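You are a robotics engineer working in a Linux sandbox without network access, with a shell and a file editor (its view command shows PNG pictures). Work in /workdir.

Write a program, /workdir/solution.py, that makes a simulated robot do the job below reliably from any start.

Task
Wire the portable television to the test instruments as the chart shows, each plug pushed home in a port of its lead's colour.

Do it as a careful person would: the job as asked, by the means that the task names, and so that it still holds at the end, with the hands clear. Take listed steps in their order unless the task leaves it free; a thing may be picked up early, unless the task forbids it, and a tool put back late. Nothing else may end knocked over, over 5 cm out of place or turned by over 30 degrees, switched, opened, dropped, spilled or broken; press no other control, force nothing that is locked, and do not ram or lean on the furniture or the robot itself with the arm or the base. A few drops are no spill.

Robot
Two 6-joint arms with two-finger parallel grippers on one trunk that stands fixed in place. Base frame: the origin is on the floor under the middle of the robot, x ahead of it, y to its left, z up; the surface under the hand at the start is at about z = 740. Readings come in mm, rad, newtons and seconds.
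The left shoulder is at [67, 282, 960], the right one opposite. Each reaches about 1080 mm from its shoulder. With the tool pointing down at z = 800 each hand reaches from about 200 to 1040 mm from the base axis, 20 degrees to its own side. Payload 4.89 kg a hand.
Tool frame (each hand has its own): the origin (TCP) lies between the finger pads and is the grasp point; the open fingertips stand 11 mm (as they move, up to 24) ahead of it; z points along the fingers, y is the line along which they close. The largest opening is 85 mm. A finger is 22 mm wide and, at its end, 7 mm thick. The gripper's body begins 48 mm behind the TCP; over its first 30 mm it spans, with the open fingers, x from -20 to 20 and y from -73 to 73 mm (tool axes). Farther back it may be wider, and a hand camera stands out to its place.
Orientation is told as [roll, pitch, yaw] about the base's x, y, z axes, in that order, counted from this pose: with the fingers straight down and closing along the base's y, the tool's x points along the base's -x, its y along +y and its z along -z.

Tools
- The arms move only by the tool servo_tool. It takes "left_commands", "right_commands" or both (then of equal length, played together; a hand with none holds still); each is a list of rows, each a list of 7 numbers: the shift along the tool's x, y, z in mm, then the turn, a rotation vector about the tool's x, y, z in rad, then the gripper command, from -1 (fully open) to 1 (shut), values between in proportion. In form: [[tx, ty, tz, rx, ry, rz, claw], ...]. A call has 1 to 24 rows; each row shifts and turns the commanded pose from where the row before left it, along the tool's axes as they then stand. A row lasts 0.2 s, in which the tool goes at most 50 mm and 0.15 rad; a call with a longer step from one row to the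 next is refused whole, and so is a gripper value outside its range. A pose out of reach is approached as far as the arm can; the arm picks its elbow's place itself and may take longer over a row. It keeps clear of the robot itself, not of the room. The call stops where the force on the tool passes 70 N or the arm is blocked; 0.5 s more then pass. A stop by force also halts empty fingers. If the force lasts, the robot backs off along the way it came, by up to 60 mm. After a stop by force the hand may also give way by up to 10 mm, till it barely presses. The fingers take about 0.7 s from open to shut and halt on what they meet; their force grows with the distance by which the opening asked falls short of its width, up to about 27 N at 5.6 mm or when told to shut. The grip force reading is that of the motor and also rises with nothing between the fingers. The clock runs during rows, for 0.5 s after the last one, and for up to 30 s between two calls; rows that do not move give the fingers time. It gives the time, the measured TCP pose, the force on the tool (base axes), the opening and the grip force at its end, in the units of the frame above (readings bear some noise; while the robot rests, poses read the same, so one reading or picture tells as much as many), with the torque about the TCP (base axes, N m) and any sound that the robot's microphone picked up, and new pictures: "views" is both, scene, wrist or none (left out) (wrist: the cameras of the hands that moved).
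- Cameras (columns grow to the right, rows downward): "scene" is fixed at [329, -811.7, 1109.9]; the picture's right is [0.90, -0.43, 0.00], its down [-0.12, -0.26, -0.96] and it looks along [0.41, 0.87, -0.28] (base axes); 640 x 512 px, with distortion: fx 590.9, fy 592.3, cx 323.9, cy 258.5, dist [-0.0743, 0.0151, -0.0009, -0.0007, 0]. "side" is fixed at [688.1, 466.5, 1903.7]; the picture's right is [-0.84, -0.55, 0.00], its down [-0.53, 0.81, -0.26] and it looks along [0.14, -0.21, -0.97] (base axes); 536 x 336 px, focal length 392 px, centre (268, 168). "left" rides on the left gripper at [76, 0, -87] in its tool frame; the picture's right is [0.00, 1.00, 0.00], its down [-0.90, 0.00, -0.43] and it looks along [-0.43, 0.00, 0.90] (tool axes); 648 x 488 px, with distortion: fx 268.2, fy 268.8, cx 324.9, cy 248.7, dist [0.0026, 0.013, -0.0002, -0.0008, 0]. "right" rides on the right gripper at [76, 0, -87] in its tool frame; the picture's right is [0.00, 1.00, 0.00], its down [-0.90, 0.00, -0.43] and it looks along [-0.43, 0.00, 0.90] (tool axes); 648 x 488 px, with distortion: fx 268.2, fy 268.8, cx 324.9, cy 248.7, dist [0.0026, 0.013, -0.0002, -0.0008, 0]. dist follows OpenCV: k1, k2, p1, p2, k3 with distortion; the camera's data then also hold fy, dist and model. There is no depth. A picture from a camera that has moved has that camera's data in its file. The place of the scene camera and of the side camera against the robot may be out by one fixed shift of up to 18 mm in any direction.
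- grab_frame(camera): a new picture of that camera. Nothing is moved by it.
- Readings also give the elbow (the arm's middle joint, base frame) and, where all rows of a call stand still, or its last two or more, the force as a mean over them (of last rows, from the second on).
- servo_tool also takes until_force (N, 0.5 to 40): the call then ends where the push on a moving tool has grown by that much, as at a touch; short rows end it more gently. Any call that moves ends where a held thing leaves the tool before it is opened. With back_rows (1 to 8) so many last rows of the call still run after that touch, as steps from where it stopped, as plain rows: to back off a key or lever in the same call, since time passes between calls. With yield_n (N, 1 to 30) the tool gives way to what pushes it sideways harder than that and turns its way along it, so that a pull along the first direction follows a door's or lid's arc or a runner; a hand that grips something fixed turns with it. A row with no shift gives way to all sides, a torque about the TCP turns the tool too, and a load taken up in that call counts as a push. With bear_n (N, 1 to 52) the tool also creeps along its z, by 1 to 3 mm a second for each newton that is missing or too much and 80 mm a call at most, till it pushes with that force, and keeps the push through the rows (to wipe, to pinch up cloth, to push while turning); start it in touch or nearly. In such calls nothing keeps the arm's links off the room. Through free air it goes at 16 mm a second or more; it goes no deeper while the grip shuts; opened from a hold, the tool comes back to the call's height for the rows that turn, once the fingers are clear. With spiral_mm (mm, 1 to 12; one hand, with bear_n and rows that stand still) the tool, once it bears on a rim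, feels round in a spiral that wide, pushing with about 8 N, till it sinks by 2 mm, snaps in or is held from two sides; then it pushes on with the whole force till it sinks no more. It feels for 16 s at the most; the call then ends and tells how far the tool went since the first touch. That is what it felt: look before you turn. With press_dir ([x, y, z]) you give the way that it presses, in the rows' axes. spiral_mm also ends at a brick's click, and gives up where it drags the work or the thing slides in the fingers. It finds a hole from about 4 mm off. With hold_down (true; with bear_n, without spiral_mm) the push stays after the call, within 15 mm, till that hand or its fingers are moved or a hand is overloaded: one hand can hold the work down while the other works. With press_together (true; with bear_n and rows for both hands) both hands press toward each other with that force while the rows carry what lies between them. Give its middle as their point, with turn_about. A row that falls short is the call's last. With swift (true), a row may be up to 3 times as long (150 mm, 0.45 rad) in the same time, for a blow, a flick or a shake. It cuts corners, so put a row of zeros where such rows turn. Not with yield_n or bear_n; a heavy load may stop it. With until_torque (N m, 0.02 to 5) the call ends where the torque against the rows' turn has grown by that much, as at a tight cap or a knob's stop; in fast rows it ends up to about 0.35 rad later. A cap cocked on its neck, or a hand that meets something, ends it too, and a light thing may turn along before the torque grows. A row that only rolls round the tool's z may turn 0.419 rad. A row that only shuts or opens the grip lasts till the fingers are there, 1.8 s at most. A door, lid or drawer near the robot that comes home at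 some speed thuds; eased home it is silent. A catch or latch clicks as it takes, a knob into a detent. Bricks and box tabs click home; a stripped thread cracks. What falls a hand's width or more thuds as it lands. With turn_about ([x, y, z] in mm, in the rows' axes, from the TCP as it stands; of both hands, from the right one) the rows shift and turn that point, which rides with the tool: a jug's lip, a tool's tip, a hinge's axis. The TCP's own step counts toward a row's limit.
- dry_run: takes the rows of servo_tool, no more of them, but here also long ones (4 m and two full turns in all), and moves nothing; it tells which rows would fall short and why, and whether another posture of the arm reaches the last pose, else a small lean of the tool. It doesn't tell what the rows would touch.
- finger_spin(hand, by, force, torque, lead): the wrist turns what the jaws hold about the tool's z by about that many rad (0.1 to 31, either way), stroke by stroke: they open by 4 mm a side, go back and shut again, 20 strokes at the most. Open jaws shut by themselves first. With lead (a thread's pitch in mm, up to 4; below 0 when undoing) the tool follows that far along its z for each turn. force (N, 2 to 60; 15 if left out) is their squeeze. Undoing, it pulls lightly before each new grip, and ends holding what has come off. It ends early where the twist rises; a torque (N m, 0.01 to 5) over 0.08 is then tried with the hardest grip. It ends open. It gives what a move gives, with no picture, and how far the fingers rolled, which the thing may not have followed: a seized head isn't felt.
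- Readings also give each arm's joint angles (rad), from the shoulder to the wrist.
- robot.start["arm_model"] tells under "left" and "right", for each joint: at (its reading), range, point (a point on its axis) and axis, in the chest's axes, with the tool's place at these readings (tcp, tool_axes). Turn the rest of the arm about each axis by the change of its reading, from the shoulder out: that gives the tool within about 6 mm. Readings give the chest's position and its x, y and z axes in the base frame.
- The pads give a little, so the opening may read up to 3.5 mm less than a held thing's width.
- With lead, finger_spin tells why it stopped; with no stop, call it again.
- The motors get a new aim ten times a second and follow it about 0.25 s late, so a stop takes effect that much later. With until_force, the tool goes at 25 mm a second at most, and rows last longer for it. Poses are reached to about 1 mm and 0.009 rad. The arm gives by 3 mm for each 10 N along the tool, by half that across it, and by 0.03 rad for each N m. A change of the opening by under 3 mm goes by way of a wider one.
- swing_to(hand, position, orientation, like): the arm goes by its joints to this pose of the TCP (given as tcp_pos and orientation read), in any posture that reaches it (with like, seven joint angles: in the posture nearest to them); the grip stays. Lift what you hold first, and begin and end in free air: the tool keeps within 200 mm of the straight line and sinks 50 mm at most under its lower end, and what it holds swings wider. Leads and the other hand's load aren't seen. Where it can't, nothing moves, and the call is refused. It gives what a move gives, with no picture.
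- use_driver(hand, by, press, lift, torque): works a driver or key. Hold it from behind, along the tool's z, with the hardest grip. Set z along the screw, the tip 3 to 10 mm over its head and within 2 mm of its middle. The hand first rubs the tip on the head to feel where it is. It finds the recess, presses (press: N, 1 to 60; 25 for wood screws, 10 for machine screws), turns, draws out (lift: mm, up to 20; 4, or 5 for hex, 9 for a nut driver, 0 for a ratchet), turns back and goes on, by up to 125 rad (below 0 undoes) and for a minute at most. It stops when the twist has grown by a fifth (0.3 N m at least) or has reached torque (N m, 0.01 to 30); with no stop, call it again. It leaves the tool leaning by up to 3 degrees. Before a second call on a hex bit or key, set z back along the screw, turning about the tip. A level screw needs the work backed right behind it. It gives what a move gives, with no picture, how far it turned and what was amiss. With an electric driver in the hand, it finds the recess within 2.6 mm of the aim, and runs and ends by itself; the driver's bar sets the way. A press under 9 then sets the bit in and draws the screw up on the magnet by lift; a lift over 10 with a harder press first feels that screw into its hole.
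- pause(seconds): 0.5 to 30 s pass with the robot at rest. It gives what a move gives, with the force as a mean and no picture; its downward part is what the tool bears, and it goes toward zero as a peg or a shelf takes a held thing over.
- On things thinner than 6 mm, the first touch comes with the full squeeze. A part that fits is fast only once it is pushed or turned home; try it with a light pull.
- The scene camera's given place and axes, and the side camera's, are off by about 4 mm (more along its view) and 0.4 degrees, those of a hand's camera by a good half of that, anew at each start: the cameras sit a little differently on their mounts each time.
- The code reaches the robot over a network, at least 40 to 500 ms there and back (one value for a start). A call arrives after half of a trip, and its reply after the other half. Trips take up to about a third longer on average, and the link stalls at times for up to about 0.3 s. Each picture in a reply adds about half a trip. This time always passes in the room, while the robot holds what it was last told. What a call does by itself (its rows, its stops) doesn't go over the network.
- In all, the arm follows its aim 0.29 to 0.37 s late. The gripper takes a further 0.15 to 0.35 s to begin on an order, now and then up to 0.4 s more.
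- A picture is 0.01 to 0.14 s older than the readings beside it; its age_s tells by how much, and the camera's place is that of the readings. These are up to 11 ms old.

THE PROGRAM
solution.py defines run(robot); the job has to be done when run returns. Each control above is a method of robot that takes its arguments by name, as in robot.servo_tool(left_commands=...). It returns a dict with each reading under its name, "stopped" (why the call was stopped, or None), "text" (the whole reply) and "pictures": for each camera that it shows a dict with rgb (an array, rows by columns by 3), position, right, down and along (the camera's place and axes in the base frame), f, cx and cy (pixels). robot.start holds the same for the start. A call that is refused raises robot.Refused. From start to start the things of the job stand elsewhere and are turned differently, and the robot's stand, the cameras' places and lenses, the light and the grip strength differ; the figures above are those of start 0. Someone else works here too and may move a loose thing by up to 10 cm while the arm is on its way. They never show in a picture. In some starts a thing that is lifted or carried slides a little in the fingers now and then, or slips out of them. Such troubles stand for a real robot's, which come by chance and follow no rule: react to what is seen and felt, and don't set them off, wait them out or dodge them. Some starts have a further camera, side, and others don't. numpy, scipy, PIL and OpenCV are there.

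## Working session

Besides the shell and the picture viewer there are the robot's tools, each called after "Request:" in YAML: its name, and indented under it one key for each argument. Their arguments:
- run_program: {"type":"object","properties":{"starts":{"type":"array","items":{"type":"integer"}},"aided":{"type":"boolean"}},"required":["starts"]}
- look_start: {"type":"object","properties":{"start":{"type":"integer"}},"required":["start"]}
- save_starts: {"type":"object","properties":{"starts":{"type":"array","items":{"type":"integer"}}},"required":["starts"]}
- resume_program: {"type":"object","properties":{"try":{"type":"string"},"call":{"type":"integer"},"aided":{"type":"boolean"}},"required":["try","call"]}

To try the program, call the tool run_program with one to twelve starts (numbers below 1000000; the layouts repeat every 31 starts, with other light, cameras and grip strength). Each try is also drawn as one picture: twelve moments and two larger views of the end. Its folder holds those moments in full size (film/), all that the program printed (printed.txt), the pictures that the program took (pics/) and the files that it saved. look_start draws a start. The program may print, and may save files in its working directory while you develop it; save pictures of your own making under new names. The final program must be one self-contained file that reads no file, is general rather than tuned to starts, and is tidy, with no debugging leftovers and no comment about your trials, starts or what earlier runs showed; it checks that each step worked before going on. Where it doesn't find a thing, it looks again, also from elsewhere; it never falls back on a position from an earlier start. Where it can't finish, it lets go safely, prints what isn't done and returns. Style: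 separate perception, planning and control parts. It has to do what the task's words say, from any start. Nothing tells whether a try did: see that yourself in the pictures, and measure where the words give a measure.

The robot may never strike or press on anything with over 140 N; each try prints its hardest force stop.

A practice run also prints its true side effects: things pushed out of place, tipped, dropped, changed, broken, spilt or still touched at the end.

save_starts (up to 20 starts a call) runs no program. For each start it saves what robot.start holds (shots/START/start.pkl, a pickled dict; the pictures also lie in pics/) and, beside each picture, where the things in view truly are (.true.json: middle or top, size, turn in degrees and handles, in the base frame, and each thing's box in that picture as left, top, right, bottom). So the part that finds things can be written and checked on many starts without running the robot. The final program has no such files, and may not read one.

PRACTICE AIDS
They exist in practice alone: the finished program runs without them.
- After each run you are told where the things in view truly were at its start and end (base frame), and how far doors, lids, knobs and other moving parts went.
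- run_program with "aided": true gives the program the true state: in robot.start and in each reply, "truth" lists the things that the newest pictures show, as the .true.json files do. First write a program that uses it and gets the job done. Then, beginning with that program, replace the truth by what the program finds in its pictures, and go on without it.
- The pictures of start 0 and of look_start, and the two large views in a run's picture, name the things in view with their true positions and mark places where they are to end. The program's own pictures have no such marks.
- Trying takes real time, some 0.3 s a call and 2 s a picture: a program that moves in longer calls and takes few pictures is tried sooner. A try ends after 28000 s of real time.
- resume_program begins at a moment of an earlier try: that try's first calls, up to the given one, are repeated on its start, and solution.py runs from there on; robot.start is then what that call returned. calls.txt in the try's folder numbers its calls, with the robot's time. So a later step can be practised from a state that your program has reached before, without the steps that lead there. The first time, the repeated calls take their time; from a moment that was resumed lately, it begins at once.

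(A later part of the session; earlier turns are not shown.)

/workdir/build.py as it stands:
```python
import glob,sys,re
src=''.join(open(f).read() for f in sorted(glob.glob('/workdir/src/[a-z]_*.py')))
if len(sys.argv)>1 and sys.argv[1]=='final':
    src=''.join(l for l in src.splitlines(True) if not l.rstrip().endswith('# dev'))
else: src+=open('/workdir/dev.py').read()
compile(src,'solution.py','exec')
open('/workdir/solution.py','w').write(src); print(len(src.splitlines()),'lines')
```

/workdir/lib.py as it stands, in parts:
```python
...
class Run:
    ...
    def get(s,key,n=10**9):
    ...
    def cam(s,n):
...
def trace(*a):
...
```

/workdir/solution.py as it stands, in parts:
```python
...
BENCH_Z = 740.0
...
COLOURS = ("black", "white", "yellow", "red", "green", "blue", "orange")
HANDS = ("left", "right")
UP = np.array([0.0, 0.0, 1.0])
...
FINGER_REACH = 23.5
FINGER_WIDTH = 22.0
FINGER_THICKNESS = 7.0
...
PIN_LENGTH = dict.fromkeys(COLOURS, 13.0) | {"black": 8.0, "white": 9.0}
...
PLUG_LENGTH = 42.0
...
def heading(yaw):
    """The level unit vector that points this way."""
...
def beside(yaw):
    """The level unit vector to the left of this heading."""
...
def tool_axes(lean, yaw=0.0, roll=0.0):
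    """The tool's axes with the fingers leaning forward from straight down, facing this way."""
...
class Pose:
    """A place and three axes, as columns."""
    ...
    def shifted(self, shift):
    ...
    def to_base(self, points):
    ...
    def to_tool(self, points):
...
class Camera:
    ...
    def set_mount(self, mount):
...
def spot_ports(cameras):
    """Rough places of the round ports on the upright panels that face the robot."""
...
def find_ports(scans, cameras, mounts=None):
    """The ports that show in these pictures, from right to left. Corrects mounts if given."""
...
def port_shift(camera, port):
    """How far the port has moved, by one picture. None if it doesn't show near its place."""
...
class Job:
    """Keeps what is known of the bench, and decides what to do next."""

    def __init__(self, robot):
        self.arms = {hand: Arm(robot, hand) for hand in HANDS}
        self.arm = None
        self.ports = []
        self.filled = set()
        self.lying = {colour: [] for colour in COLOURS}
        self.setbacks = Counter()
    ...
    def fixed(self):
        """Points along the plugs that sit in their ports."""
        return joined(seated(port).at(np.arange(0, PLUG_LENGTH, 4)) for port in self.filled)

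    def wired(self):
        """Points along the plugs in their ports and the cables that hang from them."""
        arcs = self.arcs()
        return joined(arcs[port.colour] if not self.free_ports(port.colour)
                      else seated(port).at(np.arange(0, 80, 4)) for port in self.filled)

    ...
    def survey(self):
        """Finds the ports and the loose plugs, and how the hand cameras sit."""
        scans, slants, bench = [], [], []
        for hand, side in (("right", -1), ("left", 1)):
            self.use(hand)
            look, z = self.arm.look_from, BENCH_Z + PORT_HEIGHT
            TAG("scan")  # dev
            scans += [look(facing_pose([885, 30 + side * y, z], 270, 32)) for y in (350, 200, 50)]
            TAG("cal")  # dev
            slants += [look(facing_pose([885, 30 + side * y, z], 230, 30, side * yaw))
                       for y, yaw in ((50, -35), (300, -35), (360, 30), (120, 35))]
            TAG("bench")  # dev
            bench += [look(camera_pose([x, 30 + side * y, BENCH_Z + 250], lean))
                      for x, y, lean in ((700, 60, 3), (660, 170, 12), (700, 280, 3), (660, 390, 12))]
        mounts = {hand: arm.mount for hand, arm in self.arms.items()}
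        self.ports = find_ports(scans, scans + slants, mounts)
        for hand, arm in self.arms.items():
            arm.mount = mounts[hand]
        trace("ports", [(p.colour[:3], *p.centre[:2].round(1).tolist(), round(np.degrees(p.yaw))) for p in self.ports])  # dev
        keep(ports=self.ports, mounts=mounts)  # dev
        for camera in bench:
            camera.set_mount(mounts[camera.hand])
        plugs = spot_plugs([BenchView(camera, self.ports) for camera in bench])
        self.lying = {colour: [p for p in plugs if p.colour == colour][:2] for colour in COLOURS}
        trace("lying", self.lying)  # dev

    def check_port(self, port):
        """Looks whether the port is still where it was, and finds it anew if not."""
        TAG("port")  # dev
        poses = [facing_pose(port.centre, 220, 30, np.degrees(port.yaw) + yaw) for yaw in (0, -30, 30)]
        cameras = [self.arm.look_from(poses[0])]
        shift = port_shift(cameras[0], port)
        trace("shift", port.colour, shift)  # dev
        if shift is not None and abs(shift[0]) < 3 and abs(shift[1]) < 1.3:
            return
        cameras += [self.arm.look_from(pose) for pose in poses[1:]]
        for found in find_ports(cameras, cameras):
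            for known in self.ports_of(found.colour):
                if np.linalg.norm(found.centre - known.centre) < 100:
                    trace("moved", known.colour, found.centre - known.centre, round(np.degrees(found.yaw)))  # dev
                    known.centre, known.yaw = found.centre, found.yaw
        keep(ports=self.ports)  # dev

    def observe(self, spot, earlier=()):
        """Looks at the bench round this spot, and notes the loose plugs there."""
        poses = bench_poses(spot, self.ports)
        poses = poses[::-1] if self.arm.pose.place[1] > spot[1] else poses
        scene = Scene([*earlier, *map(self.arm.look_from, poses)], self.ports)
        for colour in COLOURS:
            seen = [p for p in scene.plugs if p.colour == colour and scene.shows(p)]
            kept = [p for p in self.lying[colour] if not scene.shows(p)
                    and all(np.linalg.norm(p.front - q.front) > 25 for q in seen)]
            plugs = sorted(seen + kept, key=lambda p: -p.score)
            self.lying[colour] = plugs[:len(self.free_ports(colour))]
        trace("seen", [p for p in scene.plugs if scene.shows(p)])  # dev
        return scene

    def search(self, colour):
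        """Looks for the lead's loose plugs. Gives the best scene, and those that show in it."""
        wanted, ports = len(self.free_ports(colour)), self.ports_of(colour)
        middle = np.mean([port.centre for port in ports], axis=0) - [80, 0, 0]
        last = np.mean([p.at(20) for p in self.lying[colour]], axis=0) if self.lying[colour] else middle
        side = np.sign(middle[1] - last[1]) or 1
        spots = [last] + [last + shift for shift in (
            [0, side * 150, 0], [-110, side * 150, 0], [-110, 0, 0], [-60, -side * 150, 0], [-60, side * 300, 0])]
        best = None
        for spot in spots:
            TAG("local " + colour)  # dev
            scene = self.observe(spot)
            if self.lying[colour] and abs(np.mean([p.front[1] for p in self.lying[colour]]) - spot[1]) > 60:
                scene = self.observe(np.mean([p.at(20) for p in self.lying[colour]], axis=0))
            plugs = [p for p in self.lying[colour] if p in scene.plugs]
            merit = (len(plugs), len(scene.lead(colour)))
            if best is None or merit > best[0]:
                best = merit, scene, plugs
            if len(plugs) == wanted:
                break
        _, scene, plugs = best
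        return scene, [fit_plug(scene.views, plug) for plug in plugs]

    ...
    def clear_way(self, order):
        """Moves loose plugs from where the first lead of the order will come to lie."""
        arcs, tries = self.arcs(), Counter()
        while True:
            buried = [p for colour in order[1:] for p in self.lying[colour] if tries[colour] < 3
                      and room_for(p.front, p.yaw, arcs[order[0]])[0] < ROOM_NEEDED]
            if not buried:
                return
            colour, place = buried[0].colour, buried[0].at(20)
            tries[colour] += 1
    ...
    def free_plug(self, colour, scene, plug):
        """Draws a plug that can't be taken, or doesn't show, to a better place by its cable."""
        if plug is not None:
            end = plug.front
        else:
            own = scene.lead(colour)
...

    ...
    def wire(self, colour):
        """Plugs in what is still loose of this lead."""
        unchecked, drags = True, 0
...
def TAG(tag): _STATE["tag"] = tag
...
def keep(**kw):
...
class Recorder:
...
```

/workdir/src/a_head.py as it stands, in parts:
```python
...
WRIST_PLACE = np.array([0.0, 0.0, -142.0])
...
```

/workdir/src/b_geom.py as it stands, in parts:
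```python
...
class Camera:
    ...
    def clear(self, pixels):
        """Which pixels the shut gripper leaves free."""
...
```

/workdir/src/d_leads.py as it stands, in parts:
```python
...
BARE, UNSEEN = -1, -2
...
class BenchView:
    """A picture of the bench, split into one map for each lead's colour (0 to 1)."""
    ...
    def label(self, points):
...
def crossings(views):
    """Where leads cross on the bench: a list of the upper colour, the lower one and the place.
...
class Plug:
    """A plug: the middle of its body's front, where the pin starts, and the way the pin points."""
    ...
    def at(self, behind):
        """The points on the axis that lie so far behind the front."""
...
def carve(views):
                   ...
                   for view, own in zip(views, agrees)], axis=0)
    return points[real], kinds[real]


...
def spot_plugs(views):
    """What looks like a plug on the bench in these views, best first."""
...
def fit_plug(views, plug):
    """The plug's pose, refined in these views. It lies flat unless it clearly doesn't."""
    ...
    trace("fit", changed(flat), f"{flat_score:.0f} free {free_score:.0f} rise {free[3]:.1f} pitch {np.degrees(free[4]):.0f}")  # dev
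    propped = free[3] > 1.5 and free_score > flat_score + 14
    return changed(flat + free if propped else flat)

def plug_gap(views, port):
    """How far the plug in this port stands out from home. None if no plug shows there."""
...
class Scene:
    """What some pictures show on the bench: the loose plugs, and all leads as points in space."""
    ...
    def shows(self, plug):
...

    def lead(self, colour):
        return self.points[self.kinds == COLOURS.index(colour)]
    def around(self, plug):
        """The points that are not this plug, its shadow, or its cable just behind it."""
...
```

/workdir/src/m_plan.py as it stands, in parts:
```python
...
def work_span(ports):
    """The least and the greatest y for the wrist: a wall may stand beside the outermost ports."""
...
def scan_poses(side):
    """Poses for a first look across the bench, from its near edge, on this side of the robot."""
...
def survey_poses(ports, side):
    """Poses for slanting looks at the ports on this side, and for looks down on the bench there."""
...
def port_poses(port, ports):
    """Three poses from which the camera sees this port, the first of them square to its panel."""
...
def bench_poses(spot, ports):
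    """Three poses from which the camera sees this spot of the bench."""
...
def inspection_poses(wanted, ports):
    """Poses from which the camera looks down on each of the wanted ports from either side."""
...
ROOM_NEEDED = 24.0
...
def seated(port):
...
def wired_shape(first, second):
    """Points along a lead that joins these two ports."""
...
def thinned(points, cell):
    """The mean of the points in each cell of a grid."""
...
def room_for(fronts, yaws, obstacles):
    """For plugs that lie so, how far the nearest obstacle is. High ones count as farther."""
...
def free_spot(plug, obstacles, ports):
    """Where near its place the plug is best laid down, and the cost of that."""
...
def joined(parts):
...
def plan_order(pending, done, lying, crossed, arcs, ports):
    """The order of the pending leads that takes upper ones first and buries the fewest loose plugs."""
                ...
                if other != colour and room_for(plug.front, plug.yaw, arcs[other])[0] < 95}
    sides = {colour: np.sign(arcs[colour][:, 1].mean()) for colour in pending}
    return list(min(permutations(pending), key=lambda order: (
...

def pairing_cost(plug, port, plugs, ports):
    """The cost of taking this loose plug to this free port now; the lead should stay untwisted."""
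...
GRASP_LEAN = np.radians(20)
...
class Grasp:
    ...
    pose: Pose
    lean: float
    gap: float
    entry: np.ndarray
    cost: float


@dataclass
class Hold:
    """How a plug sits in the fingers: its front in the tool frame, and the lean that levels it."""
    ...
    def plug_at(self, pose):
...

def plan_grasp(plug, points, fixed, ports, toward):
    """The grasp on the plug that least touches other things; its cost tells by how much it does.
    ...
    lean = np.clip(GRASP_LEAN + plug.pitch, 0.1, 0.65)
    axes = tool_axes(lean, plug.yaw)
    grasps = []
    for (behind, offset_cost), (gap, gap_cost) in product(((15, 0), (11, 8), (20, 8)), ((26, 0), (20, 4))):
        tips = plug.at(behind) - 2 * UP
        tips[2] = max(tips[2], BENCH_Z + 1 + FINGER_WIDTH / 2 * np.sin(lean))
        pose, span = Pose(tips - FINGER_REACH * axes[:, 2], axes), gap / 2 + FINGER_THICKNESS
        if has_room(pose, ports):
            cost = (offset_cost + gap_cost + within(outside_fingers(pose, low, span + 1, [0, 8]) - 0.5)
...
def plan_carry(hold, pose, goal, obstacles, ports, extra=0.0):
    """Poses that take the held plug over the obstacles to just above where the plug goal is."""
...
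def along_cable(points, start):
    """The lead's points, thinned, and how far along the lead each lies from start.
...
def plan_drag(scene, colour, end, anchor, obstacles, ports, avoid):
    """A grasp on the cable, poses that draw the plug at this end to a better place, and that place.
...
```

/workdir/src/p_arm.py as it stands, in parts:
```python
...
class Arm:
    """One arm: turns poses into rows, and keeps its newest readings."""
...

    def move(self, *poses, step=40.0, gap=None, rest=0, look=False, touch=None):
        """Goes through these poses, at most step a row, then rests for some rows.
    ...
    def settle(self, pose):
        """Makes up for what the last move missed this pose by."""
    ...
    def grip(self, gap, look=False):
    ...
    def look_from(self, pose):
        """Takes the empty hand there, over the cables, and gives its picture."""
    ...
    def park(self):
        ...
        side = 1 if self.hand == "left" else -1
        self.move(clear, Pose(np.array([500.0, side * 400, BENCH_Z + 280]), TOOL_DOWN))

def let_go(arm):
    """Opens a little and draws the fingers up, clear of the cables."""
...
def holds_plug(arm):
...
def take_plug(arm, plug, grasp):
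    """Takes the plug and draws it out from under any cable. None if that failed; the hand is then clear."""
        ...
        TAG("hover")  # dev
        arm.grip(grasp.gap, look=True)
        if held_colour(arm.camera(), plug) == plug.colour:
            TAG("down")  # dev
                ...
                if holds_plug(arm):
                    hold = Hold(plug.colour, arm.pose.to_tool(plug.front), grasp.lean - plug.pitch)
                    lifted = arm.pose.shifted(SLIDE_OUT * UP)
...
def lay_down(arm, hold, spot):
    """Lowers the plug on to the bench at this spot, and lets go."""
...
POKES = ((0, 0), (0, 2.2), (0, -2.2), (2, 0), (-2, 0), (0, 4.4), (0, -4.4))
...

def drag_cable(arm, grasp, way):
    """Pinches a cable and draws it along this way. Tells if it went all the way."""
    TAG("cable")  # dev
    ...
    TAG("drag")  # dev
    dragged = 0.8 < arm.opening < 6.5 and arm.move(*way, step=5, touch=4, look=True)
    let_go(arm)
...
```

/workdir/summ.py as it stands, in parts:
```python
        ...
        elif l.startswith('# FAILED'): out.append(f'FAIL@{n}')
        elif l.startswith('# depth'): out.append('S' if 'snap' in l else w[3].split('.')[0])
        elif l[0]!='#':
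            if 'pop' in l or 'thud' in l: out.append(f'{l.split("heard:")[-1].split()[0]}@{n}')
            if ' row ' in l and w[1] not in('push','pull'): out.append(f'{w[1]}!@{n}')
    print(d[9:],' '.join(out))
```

View /workdir/v/a.png

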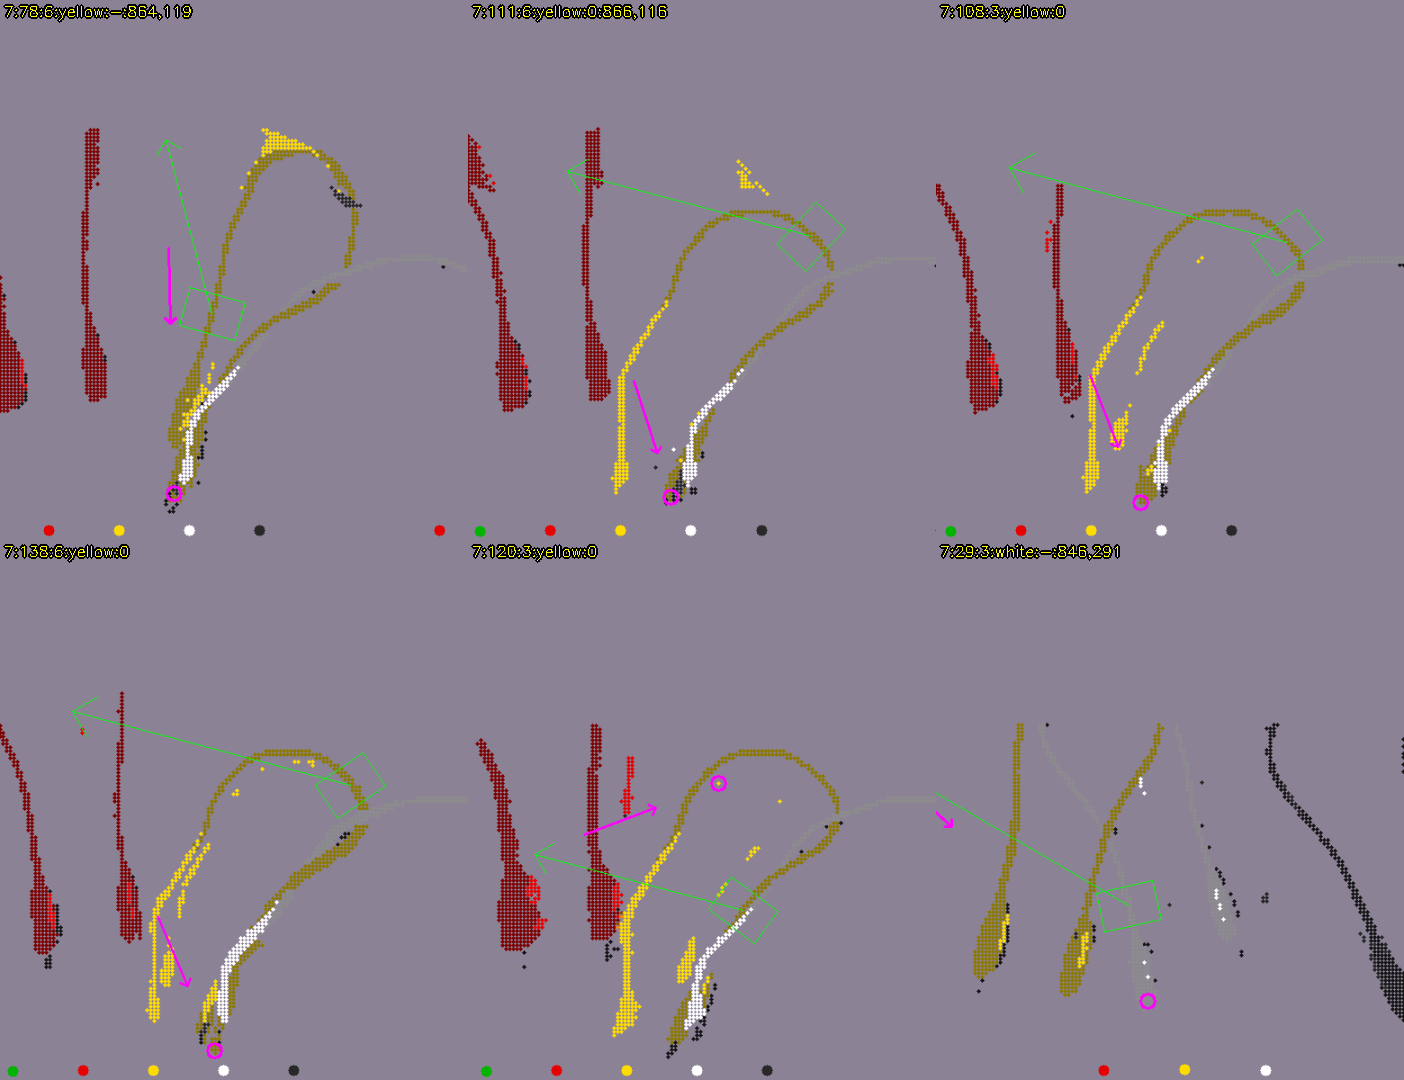

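```bash
cd /workdir && python3 - <<'E'
s=open('src/d_leads.py').read()
s=s.replace('''    return points[real], kinds[real]
''','''    points, kinds = points[real], kinds[real]
    dense = cKDTree(points).query_ball_point(points, 6.0, return_length=True) >= 7
    return points[dense], kinds[dense]
''')
s=s.replace('''    propped = free[3] > 1.5 and free_score > flat_score + 14
''','''    propped = (free[3] > 1.5 or abs(free[4]) > 0.1) and free_score > flat_score + 14
''')
s=s.replace('''    def lead(self, colour):''','''    def rules_out(self, plug):
        """Whether some view shows bare bench where this plug was thought to lie."""
        body = plug.at(np.arange(4.0, 28.0, 2.0))
        return any(np.mean(view.label(body) == BARE) > 0.7 for view in self.views)

    def lead(self, colour):''')
open('src/d_leads.py','w').write(s)

s=open('src/p_arm.py').read()
s=s.replace('''    def move(self, *poses, step=40.0, gap=None, rest=0, look=False, touch=None):''','''    def move(self, *poses, step=40.0, gap=None, rest=0, look=False, touch=None):''')
s=s.replace("np.array([500.0, side * 400, BENCH_Z + 280])","np.array([500.0, side * 370, BENCH_Z + 280])")
s=s.replace('''        arm.grip(grasp.gap, look=True)
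''','''        arm.move(hover, gap=grasp.gap, rest=3, look=True)
''')
s=s.replace("hold = Hold(plug.colour, arm.pose.to_tool(plug.front), grasp.lean - plug.pitch)","hold = Hold.on(plug, arm.pose, grasp.lean)")
a=s.index('POKES = '); b=s.index('def drag_cable(')
s=s[:a]+'''POKES = ((0, 0), (0, 2.5), (0, -2.5), (2.5, 0), (-2.5, 0), (0, 5), (0, -5))


def press(arm, way, force):
    """Pushes on along this way till it meets that force."""
    TAG("press")  # dev
    arm.move(arm.pose.shifted(12 * way), step=0.8, touch=max(force - max(arm.force @ way, 0), 5))


def push_home(arm, hold, port):
    """Pushes the plug into the port, feeling about for the hole if need be. Tells if it is fast."""
    pin, way = PIN_LENGTH[hold.colour], heading(port.yaw)

    def depth():
        return (arm.pose.to_base(hold.front) - port.centre) @ way

    for aside, above in POKES:
        aim = hold.pose_for(port.centre - (pin + 7) * way + aside * beside(port.yaw) + above * UP, port.yaw)
        TAG(f"aim {aside} {above}")  # dev
        if not (arm.move(aim, step=4, touch=7) and holds_plug(arm)):
            return False
        arm.settle(aim)
        TAG("aimed"); arm.camera()  # dev
        snaps = arm.heard["snap"]
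        TAG("push")  # dev
        arm.move(aim.shifted((pin + 18) * way), step=1.3, touch=13)
        if arm.heard["snap"] > snaps:
            press(arm, way, 8)
        elif 1.5 - pin < depth() < 6:
            press(arm, way, 17)
        reached = depth()
        trace("depth", hold.colour, round(reached, 1), "snap" * (arm.heard["snap"] > snaps))  # dev
        if arm.heard["snap"] > snaps:
            return True
        TAG("pull")  # dev
        if abs(reached) < 2.5 and not arm.move(arm.pose.shifted(-3 * way), step=0.3, touch=3):
            return True
        TAG("back")  # dev
        arm.move(arm.pose.shifted(-max(depth() + pin + 7, 3) * way), step=4)
        if not -pin - 7 < reached < 6:
            return False
    return False


def push_again(arm, port, gap):
    """Takes hold of a plug that stands out of its port by this gap, and pushes it home."""
    plug, way = seated(port), heading(port.yaw)
    pose = grasp_pose(plug, 15 + gap, GRASP_LEAN)
    TAG("again")  # dev
    arm.move(pose.shifted(80 * UP - 20 * way), pose.shifted(35 * UP), gap=24, rest=2)
    if arm.move(pose, step=3, touch=4):
        arm.grip(0)
        if holds_plug(arm):
            press(arm, way, 16)
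    let_go(arm)


'''+s[b:]
s=s.replace('''def drag_cable(arm, grasp, way):
    """Pinches a cable and draws it along this way. Tells if it went all the way."""''','''def drag_cable(arm, grasp, way, force):
    """Pinches a cable and draws it along this way, with at most that force. Tells if it got there."""''')
s=s.replace("arm.move(*way, step=5, touch=4, look=True)","arm.move(*way, step=4, touch=force)")
open('src/p_arm.py','w').write(s)

s=open('src/m_plan.py').read()
s=s.replace('''    lean: float

    def pose_for(''','''    lean: float

    @classmethod
    def on(cls, plug, pose, lean):
        """The hold of fingers that have shut on the plug in this pose, and so centred it."""
        return cls(plug.colour, pose.to_tool(plug.front) * [1, 0, 1], lean - plug.pitch)

    def pose_for(''')
s=s.replace('''def plan_grasp(''','''def grasp_pose(plug, behind, lean):
    """The pose with the fingertips just under the plug's axis, so far behind its front."""
    axes, tips = tool_axes(lean, plug.yaw), plug.at(behind) - 2 * UP
    tips[2] = max(tips[2], BENCH_Z + 1 + FINGER_WIDTH / 2 * np.sin(lean))
    return Pose(tips - FINGER_REACH * axes[:, 2], axes)


def plan_grasp(''')
s=s.replace('''    axes = tool_axes(lean, plug.yaw)
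    grasps = []''','''    grasps = []''')
s=s.replace('''        tips = plug.at(behind) - 2 * UP
        tips[2] = max(tips[2], BENCH_Z + 1 + FINGER_WIDTH / 2 * np.sin(lean))
        pose, span = Pose(tips - FINGER_REACH * axes[:, 2], axes), gap / 2 + FINGER_THICKNESS
''','''        pose, span = grasp_pose(plug, behind, lean), gap / 2 + FINGER_THICKNESS
''')
s=s.replace("((26, 0), (20, 4))","((26, 0), (21, 8))")
open('src/m_plan.py','w').write(s)
E
cat > src/s_job.py <<'E'


# ----------------------------------------------------------------------------------------------
# The job
# ----------------------------------------------------------------------------------------------
EASY_GRASP = 45.0
HOME_GAP = 3.0
ROUNDS = 4


@dataclass
class Choice:
    """A loose plug, the port for it, the grasp on it, and the points of the things round it."""
    plug: Plug
    port: Port
    grasp: Grasp
    points: np.ndarray


class Job:
    """Keeps what is known of the bench, and decides what to do next."""

    def __init__(self, robot):
        self.arms = {hand: Arm(robot, hand) for hand in HANDS}
        self.arm = None
        self.ports = []
        self.filled = set()
        self.gaps = {}
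        self.lying = {colour: [] for colour in COLOURS}
        self.crossed = []
        self.setbacks = Counter()
        self.bad_pinches = []

    # -- what is known -------------------------------------------------------------------------
    def ports_of(self, colour):
        return [port for port in self.ports if port.colour == colour]

    def free_ports(self, colour):
        return [port for port in self.ports_of(colour) if port not in self.filled]

    def arcs(self):
        """For each lead whose two ports are known, how it lies once it is wired."""
        return {colour: wired_shape(*self.ports_of(colour))
                for colour in COLOURS if len(self.ports_of(colour)) == 2}

    def fixed(self):
        """Points along the plugs that sit in their ports."""
        return joined(seated(port).at(np.arange(0, PLUG_LENGTH, 4)) for port in self.filled)

    def wired(self):
        """Points along the plugs in their ports and the cables that hang from them."""
        arcs = self.arcs()
        return joined(arcs[port.colour] if port.colour in arcs and not self.free_ports(port.colour)
                      else seated(port).at(np.arange(0, 80, 4)) for port in self.filled)

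    def undone(self):
        """The colours of the leads that aren't known to be home at both ends."""
        return [colour for colour in COLOURS if 2 != sum(
            port in self.filled and self.gaps.get(port, 0) < HOME_GAP for port in self.ports_of(colour))]

    def note_move(self, colour, place, plug=None):
        """Notes that the loose plug at this place has left it, and where it lies now."""
        rest = [other for other in self.lying[colour] if np.linalg.norm(other.front - place) > 15]
        self.lying[colour] = rest + [plug] * (plug is not None)

    # -- looking -------------------------------------------------------------------------------
    def use(self, hand):
        if self.arm is not self.arms[hand]:
            TAG("park")  # dev
            self.arms[HANDS[1 - HANDS.index(hand)]].park()
            self.arm = self.arms[hand]

    def survey(self, shift=0.0):
        """Finds the ports and the loose plugs, and how the hand cameras sit."""
        scans, slants, bench = [], [], []
        for hand, side in (("right", -1), ("left", 1)):
            self.use(hand)
            TAG("scan")  # dev
            cameras = [self.arm.look_from(pose.shifted([0, -side * shift, shift / 2])) for pose in scan_poses(side)]
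            scans += cameras
            rough = spot_ports(cameras)
            if rough:
                slant_poses, down_poses = survey_poses(rough, side)
                TAG("cal")  # dev
                slants += map(self.arm.look_from, slant_poses)
                TAG("bench")  # dev
                bench += map(self.arm.look_from, down_poses)
        mounts = {hand: arm.mount for hand, arm in self.arms.items()}
        self.ports = find_ports(scans, scans + slants, mounts)
        for hand, arm in self.arms.items():
            arm.mount = mounts[hand]
        trace("ports", [(p.colour[:3], *p.centre[:2].round(1).tolist(), round(np.degrees(p.yaw))) for p in self.ports])  # dev
        keep(ports=self.ports, mounts=mounts)  # dev
        if self.ports and bench:
            for camera in bench:
                camera.set_mount(mounts[camera.hand])
            views = [BenchView(camera, self.ports) for camera in bench]
            plugs = spot_plugs(views)
            self.lying = {colour: [p for p in plugs if p.colour == colour][:2] for colour in COLOURS}
            self.crossed = crossings(views)
        trace("lying", self.lying, self.crossed)  # dev

    def check_port(self, port):
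        """Looks whether the port is still where it was, and finds it anew if not."""
        TAG("port")  # dev
        poses = port_poses(port, self.ports)
        cameras = [self.arm.look_from(poses[0])]
        shift = port_shift(cameras[0], port)
        trace("shift", port.colour, shift)  # dev
        if shift is not None and abs(shift[0]) < 3 and abs(shift[1]) < 1.3:
            return
        cameras += map(self.arm.look_from, poses[1:])
        for found in find_ports(cameras, cameras):
            for known in self.ports_of(found.colour):
                if np.linalg.norm(found.centre - known.centre) < 105 and known not in self.filled:
                    trace("moved", known.colour, found.centre - known.centre, round(np.degrees(found.yaw)))  # dev
                    known.centre, known.yaw = found.centre, found.yaw
        keep(ports=self.ports)  # dev

    def inspect(self, ports):
        """Looks which of these ports hold a plug, and how far each plug stands out."""
        TAG("inspect")  # dev
        poses = inspection_poses(ports, self.ports)
        poses = poses[::-1] if self.arm.pose.place[1] > np.mean([p.place[1] for p in poses]) else poses
        views = [BenchView(self.arm.look_from(pose), self.ports) for pose in poses]
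        for port in ports:
            gap = plug_gap([view for view in views if abs(view.camera.place[1] - port.centre[1]) < 120], port)
            if gap is None:
                self.filled.discard(port)
            else:
                self.filled.add(port)
                self.gaps[port] = gap

    def observe(self, spot, earlier=()):
        """Looks at the bench round this spot, and notes the loose plugs there."""
        poses = bench_poses(spot, self.ports)
        poses = poses[::-1] if self.arm.pose.place[1] > spot[1] else poses
        scene = Scene([*earlier, *map(self.arm.look_from, poses)], self.ports)
        for colour in COLOURS:
            seen = [p for p in scene.plugs if p.colour == colour and scene.shows(p)]
            kept = [p for p in self.lying[colour] if not scene.rules_out(p)
                    and all(np.linalg.norm(p.at(15) - q.at(15)) > 20 for q in seen)]
            plugs = sorted(seen + kept, key=lambda p: -p.score)
            self.lying[colour] = plugs[:len(self.free_ports(colour))]
        trace("seen", [p for p in scene.plugs if scene.shows(p)])  # dev
        return scene

    def search(self, colour):
        """Looks for the lead's loose plugs. Gives the best scene, and those that show in it."""
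        wanted, ports = len(self.free_ports(colour)), self.ports_of(colour)
        middle = np.mean([port.centre for port in ports], axis=0) - [80, 0, 0]
        last = self.whereabouts(colour, middle)
        side = np.sign(middle[1] - last[1]) or 1
        spots = [last] + [last + shift for shift in (
            [0, side * 120, 0], [-110, side * 120, 0], [-110, 0, 0], [-60, -side * 120, 0], [-60, side * 240, 0])]
        best = None
        for spot in spots:
            TAG("local " + colour)  # dev
            scene = self.observe(spot)
            if abs(self.whereabouts(colour, spot)[1] - spot[1]) > 60:
                scene = self.observe(self.whereabouts(colour, spot))
            plugs = [p for p in self.lying[colour] if p in scene.plugs]
            merit = (len(plugs), len(scene.lead(colour)))
            if best is None or merit > best[0]:
                best = merit, scene, plugs
            if len(self.lying[colour]) == wanted and all(map(scene.shows, self.lying[colour])):
                break
        _, scene, plugs = best
        return scene, [fit_plug(scene.views, plug) for plug in plugs]

    def whereabouts(self, colour, otherwise):
        """The middle between the lead's loose plugs, as far as they are known."""
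        return np.mean([p.at(20) for p in self.lying[colour]], axis=0) if self.lying[colour] else otherwise

    # -- doing ---------------------------------------------------------------------------------
    def carry(self, hold, goal, points, force=5.0):
        """Takes the held plug over these points to just above goal. Tells if it got there."""
        way = plan_carry(hold, self.arm.pose, goal, joined([points, self.wired()]), self.ports)
        TAG("carry")  # dev
        return self.arm.move(*way, step=5, touch=force) and holds_plug(self.arm)

    def put_down(self, hold, plug, spot, points, force=5.0):
        """Lays the held plug, which lay as plug, on this spot or as near it as it will go."""
        if holds_plug(self.arm):
            self.carry(hold, spot, points, force)
        spot.front[:2] = hold.plug_at(self.arm.pose).front[:2]
        lay_down(self.arm, hold, spot)
        self.note_move(plug.colour, plug.front, spot)

    def clear_way(self, order):
        """Moves loose plugs from where the first lead of the order will come to lie."""
        arcs, tries = self.arcs(), Counter()

        def buried(colour):
            return [p for p in self.lying[colour] if room_for(p.front, p.yaw, arcs[order[0]])[0] < ROOM_NEEDED]

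        while waiting := [p for colour in order[1:] if tries[colour] < 3 for p in buried(colour)]:
            colour, place = waiting[0].colour, waiting[0].at(20)
            tries[colour] += 1
            TAG("local " + colour)  # dev
            scene = self.observe(place)
            seen = [p for p in buried(colour) if p in scene.plugs]
            if not seen:
                continue
            plug = fit_plug(scene.views, min(seen, key=lambda p: np.linalg.norm(p.at(20) - place)))
            points = scene.around(plug)
            coming = joined(arcs[c] for c in arcs if c not in order[order.index(colour):])
            trailing = (np.linalg.norm(points - plug.at(85), axis=1) < 45) & (points[:, 2] < BENCH_Z + 14)
            spot, cost = free_spot(plug, joined([coming, thinned(points[~trailing], 5.0)]), self.ports)
            grasp = plan_grasp(plug, points, self.fixed(), self.ports, spot.front)
            trace("stage", plug, spot, round(cost), grasp and (grasp.gap, grasp.entry, round(grasp.cost)))  # dev
            if grasp is None or grasp.cost > EASY_GRASP or np.linalg.norm(spot.front - plug.front) < 8:
                tries[colour] += 1
            elif hold := take_plug(self.arm, plug, grasp):
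                self.put_down(hold, plug, spot, points)

    def free_plug(self, colour, scene, plug):
        """Draws a plug that can't be taken, or doesn't show, to a better place by its cable."""
        anchor = next((port for port in self.ports_of(colour) if port in self.filled), None)
        plug = plug or next(iter(self.lying[colour]), None)
        if plug is not None:
            end, behind = plug.front, plug.at(110)
        else:
            own = scene.lead(colour)
            if len(own) < 50:
                return False
            cells, run = along_cable(own, anchor.centre if anchor else own[0])
            end, behind = cells[run.argmax()], cells[np.abs(run.max() - 110 - run).argmin()]
        TAG("local " + colour)  # dev
        scene = self.observe(behind, [view.camera for view in scene.views])
        plan = plan_drag(scene, colour, end, anchor, self.wired(), self.ports, self.bad_pinches)
        trace("drag", end, plan and (plan[0].pose.place, round(plan[0].cost), plan[1][1].place, plan[2]))  # dev
        if plan is None:
            return False
        grasp, way, expected = plan
        if drag_cable(self.arm, grasp, way, min(3.0 + self.setbacks[colour], 6.0)):
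            self.note_move(colour, end, expected)
        else:
            self.bad_pinches.append(grasp.pose.place)
            self.setbacks[colour] += 1
        return True

    def choose(self, scene, plugs, ports):
        """The best of these loose plugs to take next, with its port. None if none can be reached."""
        choices = []
        for plug in plugs:
            points = scene.around(plug)
            costs = [pairing_cost(plug, port, plugs, ports) for port in ports]
            port = ports[np.argmin(costs)]
            grasp = plan_grasp(plug, points, self.fixed(), self.ports, port.centre)
            trace("option", plug, port.centre, np.round(costs), grasp and (grasp.gap, grasp.entry, round(grasp.cost)))  # dev
            if grasp:
                cost = min(costs) + grasp.cost + 100 * (grasp.cost > EASY_GRASP)
                choices.append((cost, Choice(plug, port, grasp, points)))
        return min(choices, key=lambda pair: pair[0])[1] if choices else None

    def plug_in(self, hold, choice):
        """Pushes the held plug home in its port; if that fails, lays it down again."""
        plug, port = choice.plug, choice.port
        goal = Plug(plug.colour, port.centre - (PIN_LENGTH[plug.colour] + 12) * heading(port.yaw), port.yaw)
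        force = min(5.0 + 1.5 * self.setbacks[plug.colour], 10.0)
        if self.carry(hold, goal, choice.points, force) and push_home(self.arm, hold, port):
            let_go(self.arm)
            self.filled.add(port)
            self.gaps[port] = 0.0
            self.note_move(plug.colour, plug.front)
            return True
        origin = Plug(plug.colour, plug.front + choice.grasp.entry, plug.yaw)
        spot, _ = free_spot(origin, joined([self.wired(), thinned(choice.points, 5.0)]), self.ports)
        self.put_down(hold, plug, spot, choice.points, force + 3)
        self.setbacks[plug.colour] += 1
        return False

    def wire(self, colour):
        """Plugs in what is still loose of this lead."""
        for port in self.free_ports(colour):
            self.check_port(port)
        daring = EASY_GRASP
        for _ in range(9):
            ports = self.free_ports(colour)
            if not ports:
                return
            scene, plugs = self.search(colour)
            choice = self.choose(scene, plugs, ports)
            if choice is None or choice.grasp.cost > daring:
                daring = max(daring, 0) + EASY_GRASP
                if self.free_plug(colour, scene, choice.plug if choice else next(iter(plugs), None)):
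                    continue
                if choice is None:
                    return
            hold = take_plug(self.arm, choice.plug, choice.grasp)
            if hold is None:
                trace("MISSED", colour)  # dev
                daring = min(daring, EASY_GRASP) - 30
            elif self.plug_in(hold, choice):
                daring = EASY_GRASP
            else:
                trace("FAILED", colour)  # dev
                self.inspect(self.ports_of(colour))
                for port in self.free_ports(colour):
                    self.check_port(port)

    def wire_all(self):
        """Goes once through the leads that have a loose end."""
        tried = set()
        while pending := [c for c in self.arcs() if self.free_ports(c) and c not in tried]:
            arcs = self.arcs()
            done = [c for c in arcs if not self.free_ports(c)]
            order = plan_order(pending, done, self.lying, self.crossed, arcs, self.ports)
            trace("order", order)  # dev
            self.use(hand_for(arcs[order[0]]))
            self.clear_way(order)
            self.wire(order[0])
            tried.add(order[0])

    def make_sure(self):
        """Looks at every port, and pushes home the plugs that stand out."""
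        for hand in sorted(HANDS, key=lambda hand: self.arms[hand] is not self.arm):
            ports = [port for colour, arc in self.arcs().items() if hand_for(arc) == hand
                     for port in self.ports_of(colour)]
            if not ports:
                continue
            self.use(hand)
            self.inspect(ports)
            proud = [port for port in ports if port in self.filled and self.gaps[port] >= HOME_GAP]
            for port in proud:
                push_again(self.arm, port, self.gaps[port])
            if proud:
                self.inspect(ports)

    def work(self):
        for shift in (0.0, 40.0, 80.0):
            self.survey(shift)
            if len(self.arcs()) == len(COLOURS):
                break
        for _ in range(ROUNDS):
            self.wire_all()
            self.make_sure()
            if not set(self.undone()) & set(self.arcs()):
                return
            self.bad_pinches.clear()

    def withdraw(self):
        """Sets down whatever the working hand still holds, and takes that hand out of the way."""
        if self.arm is None:
            return
        if holds_plug(self.arm):
            self.arm.move(Pose(np.r_[self.arm.pose.place[:2], BENCH_Z + 27], self.arm.pose.axes), step=4, touch=4)
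            let_go(self.arm)
        TAG("park")  # dev
        self.arm.park()


def run(robot):
    robot = Recorder(robot)  # dev
    job = Job(robot)
    try:
        job.work()
    except robot.Refused as refusal:
        print("The robot refused a move:", refusal)
    job.withdraw()
    if job.undone():
        print("Not done: these leads are not home at both ends:", ", ".join(job.undone()))
    else:
        print("All leads are plugged in and were seen to be home.")
E
python3 - <<'E'
s=open('/workdir/src/m_plan.py').read()
s=s.replace('''def pairing_cost(''','''def hand_for(arc):
    """The hand on whose side this wired lead lies."""
    return "left" if arc[:, 1].mean() > 0 else "right"


def pairing_cost(''')
s=s.replace("sides = {colour: np.sign(arcs[colour][:, 1].mean()) for colour in pending}","sides = {colour: hand_for(arcs[colour]) for colour in pending}")
open('/workdir/src/m_plan.py','w').write(s)
s=open('/workdir/summ.py').read()
s=s.replace("        elif l.startswith('# depth')","        elif l.startswith('# MISSED'): out.append(f'MISS@{n}')\n        elif l.startswith('# gap'):\n            if float(w[3])>=2 or int(w[5])<55: out.append(f'gap:{w[2][:3]}{w[3]}/{w[5]}@{n}')\n        elif l.startswith('# depth')")
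s=s.replace("not in('push','pull')","not in('push','pull','press')")
s=s.replace("    print(d[9:],' '.join(out))","    print(d[9:],' '.join(out),'==',open(d+'/printed.txt').read().strip()[-90:])")
open('/workdir/summ.py','w').write(s)
E
python3 build.py && python3 -m pyflakes solution.py 2>&1 | head; cat > t13.py <<'E'
from lib import *
for d in sys.argv[1:]:
    r=Run(d); P=r.ports(30)
    for side,ks in ((-1,[c['n'] for c in r.calls if c['tag']=='scan'][:3]),(1,[c['n'] for c in r.calls if c['tag']=='scan'][3:6])):
        t=time.time(); rough=spot_ports([r.cam(k) for k in ks]); print(d,side,len(rough),'%.1fs'%(time.time()-t),[tuple(p.centre[:2].round().astype(int).tolist()) for p in sorted(rough,key=lambda p:p.centre[1])])
        print('   ',[np.round(p.to_base(WRIST_PLACE)[1]) for ps in survey_poses(rough,side) for p in ps],work_span(P))
    for hand in HANDS:
        W=[p for p in P if (p.colour in('green','blue','orange'))==(hand=='right')]
        print([round(p.place[1]) for p in inspection_poses(W,P)],[round(p.centre[1]) for p in W])
    print([len(port_poses(p,P)) for p in P])
E
python3 t13.py 008_start0 008_start3
```

```text
1762 lines
python3.13: No module named pyflakes
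008_start0 -1 12 2.3s [(884, -339), (984, -321), (988, -288), (886, -270), (988, -247), (886, -220), (886, -67), (884, -29), (884, 11), (884, 49), (886, 89), (886, 128)]
    [np.float64(-132.0), np.float64(-352.0), np.float64(-251.0), np.float64(-37.0), np.float64(-47.0), np.float64(-146.0), np.float64(-244.0), np.float64(-339.0)] (np.float64(-414.92279624094726), np.float64(520.9323372194203))
008_start0 1 13 2.2s [(886, -68), (884, -28), (884, 11), (884, 50), (884, 89), (886, 127), (884, 167), (874, 267), (874, 312), (874, 357), (948, 378), (882, 446), (954, 491)]
    [np.float64(155.0), np.float64(474.0), np.float64(396.0), np.float64(91.0), np.float64(69.0), np.float64(211.0), np.float64(354.0), np.float64(491.0)] (np.float64(-414.92279624094726), np.float64(520.9323372194203))
[0, 78, 115, 154, 193, 232, 307, 332, 377, 422, 511] [50, 89, 128, 167, 267, 312, 357, 446]
[-390, -320, -275, -205, -155, -78, -2, 37, 76] [-340, -270, -220, -67, -28, 11]
[3, 3, 3, 3, 3, 3, 3, 3, 3, 3, 3, 3, 3, 3]
008_start3 -1 11 2.2s [(884, -390), (886, -321), (984, -319), (886, -271), (886, -118), (884, -79), (884, -40), (884, -1), (886, 38), (886, 77), (886, 117)]
    [np.float64(-140.0), np.float64(-393.0), np.float64(-300.0), np.float64(-55.0), np.float64(-55.0), np.float64(-168.0), np.float64(-281.0), np.float64(-390.0)] (np.float64(-465.62429602583376), np.float64(462.59405644501953))
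008_start3 1 11 2.3s [(886, -79), (884, -39), (884, 0), (886, 38), (886, 77), (884, 117), (884, 217), (884, 262), (886, 307), (886, 388), (958, 439)]
    [np.float64(147.0), np.float64(432.0), np.float64(346.0), np.float64(72.0), np.float64(61.0), np.float64(189.0), np.float64(316.0), np.float64(439.0)] (np.float64(-465.62429602583376), np.float64(462.59405644501953))
[-50, 28, 65, 104, 143, 182, 257, 282, 327, 372, 453] [0, 39, 78, 117, 217, 262, 307, 388]
[-441, -371, -326, -256, -206, -128, -52, -13, 25] [-391, -321, -271, -117, -78, -40]
[3, 3, 3, 3, 3, 3, 3, 3, 3, 3, 3, 3, 3, 3]
```

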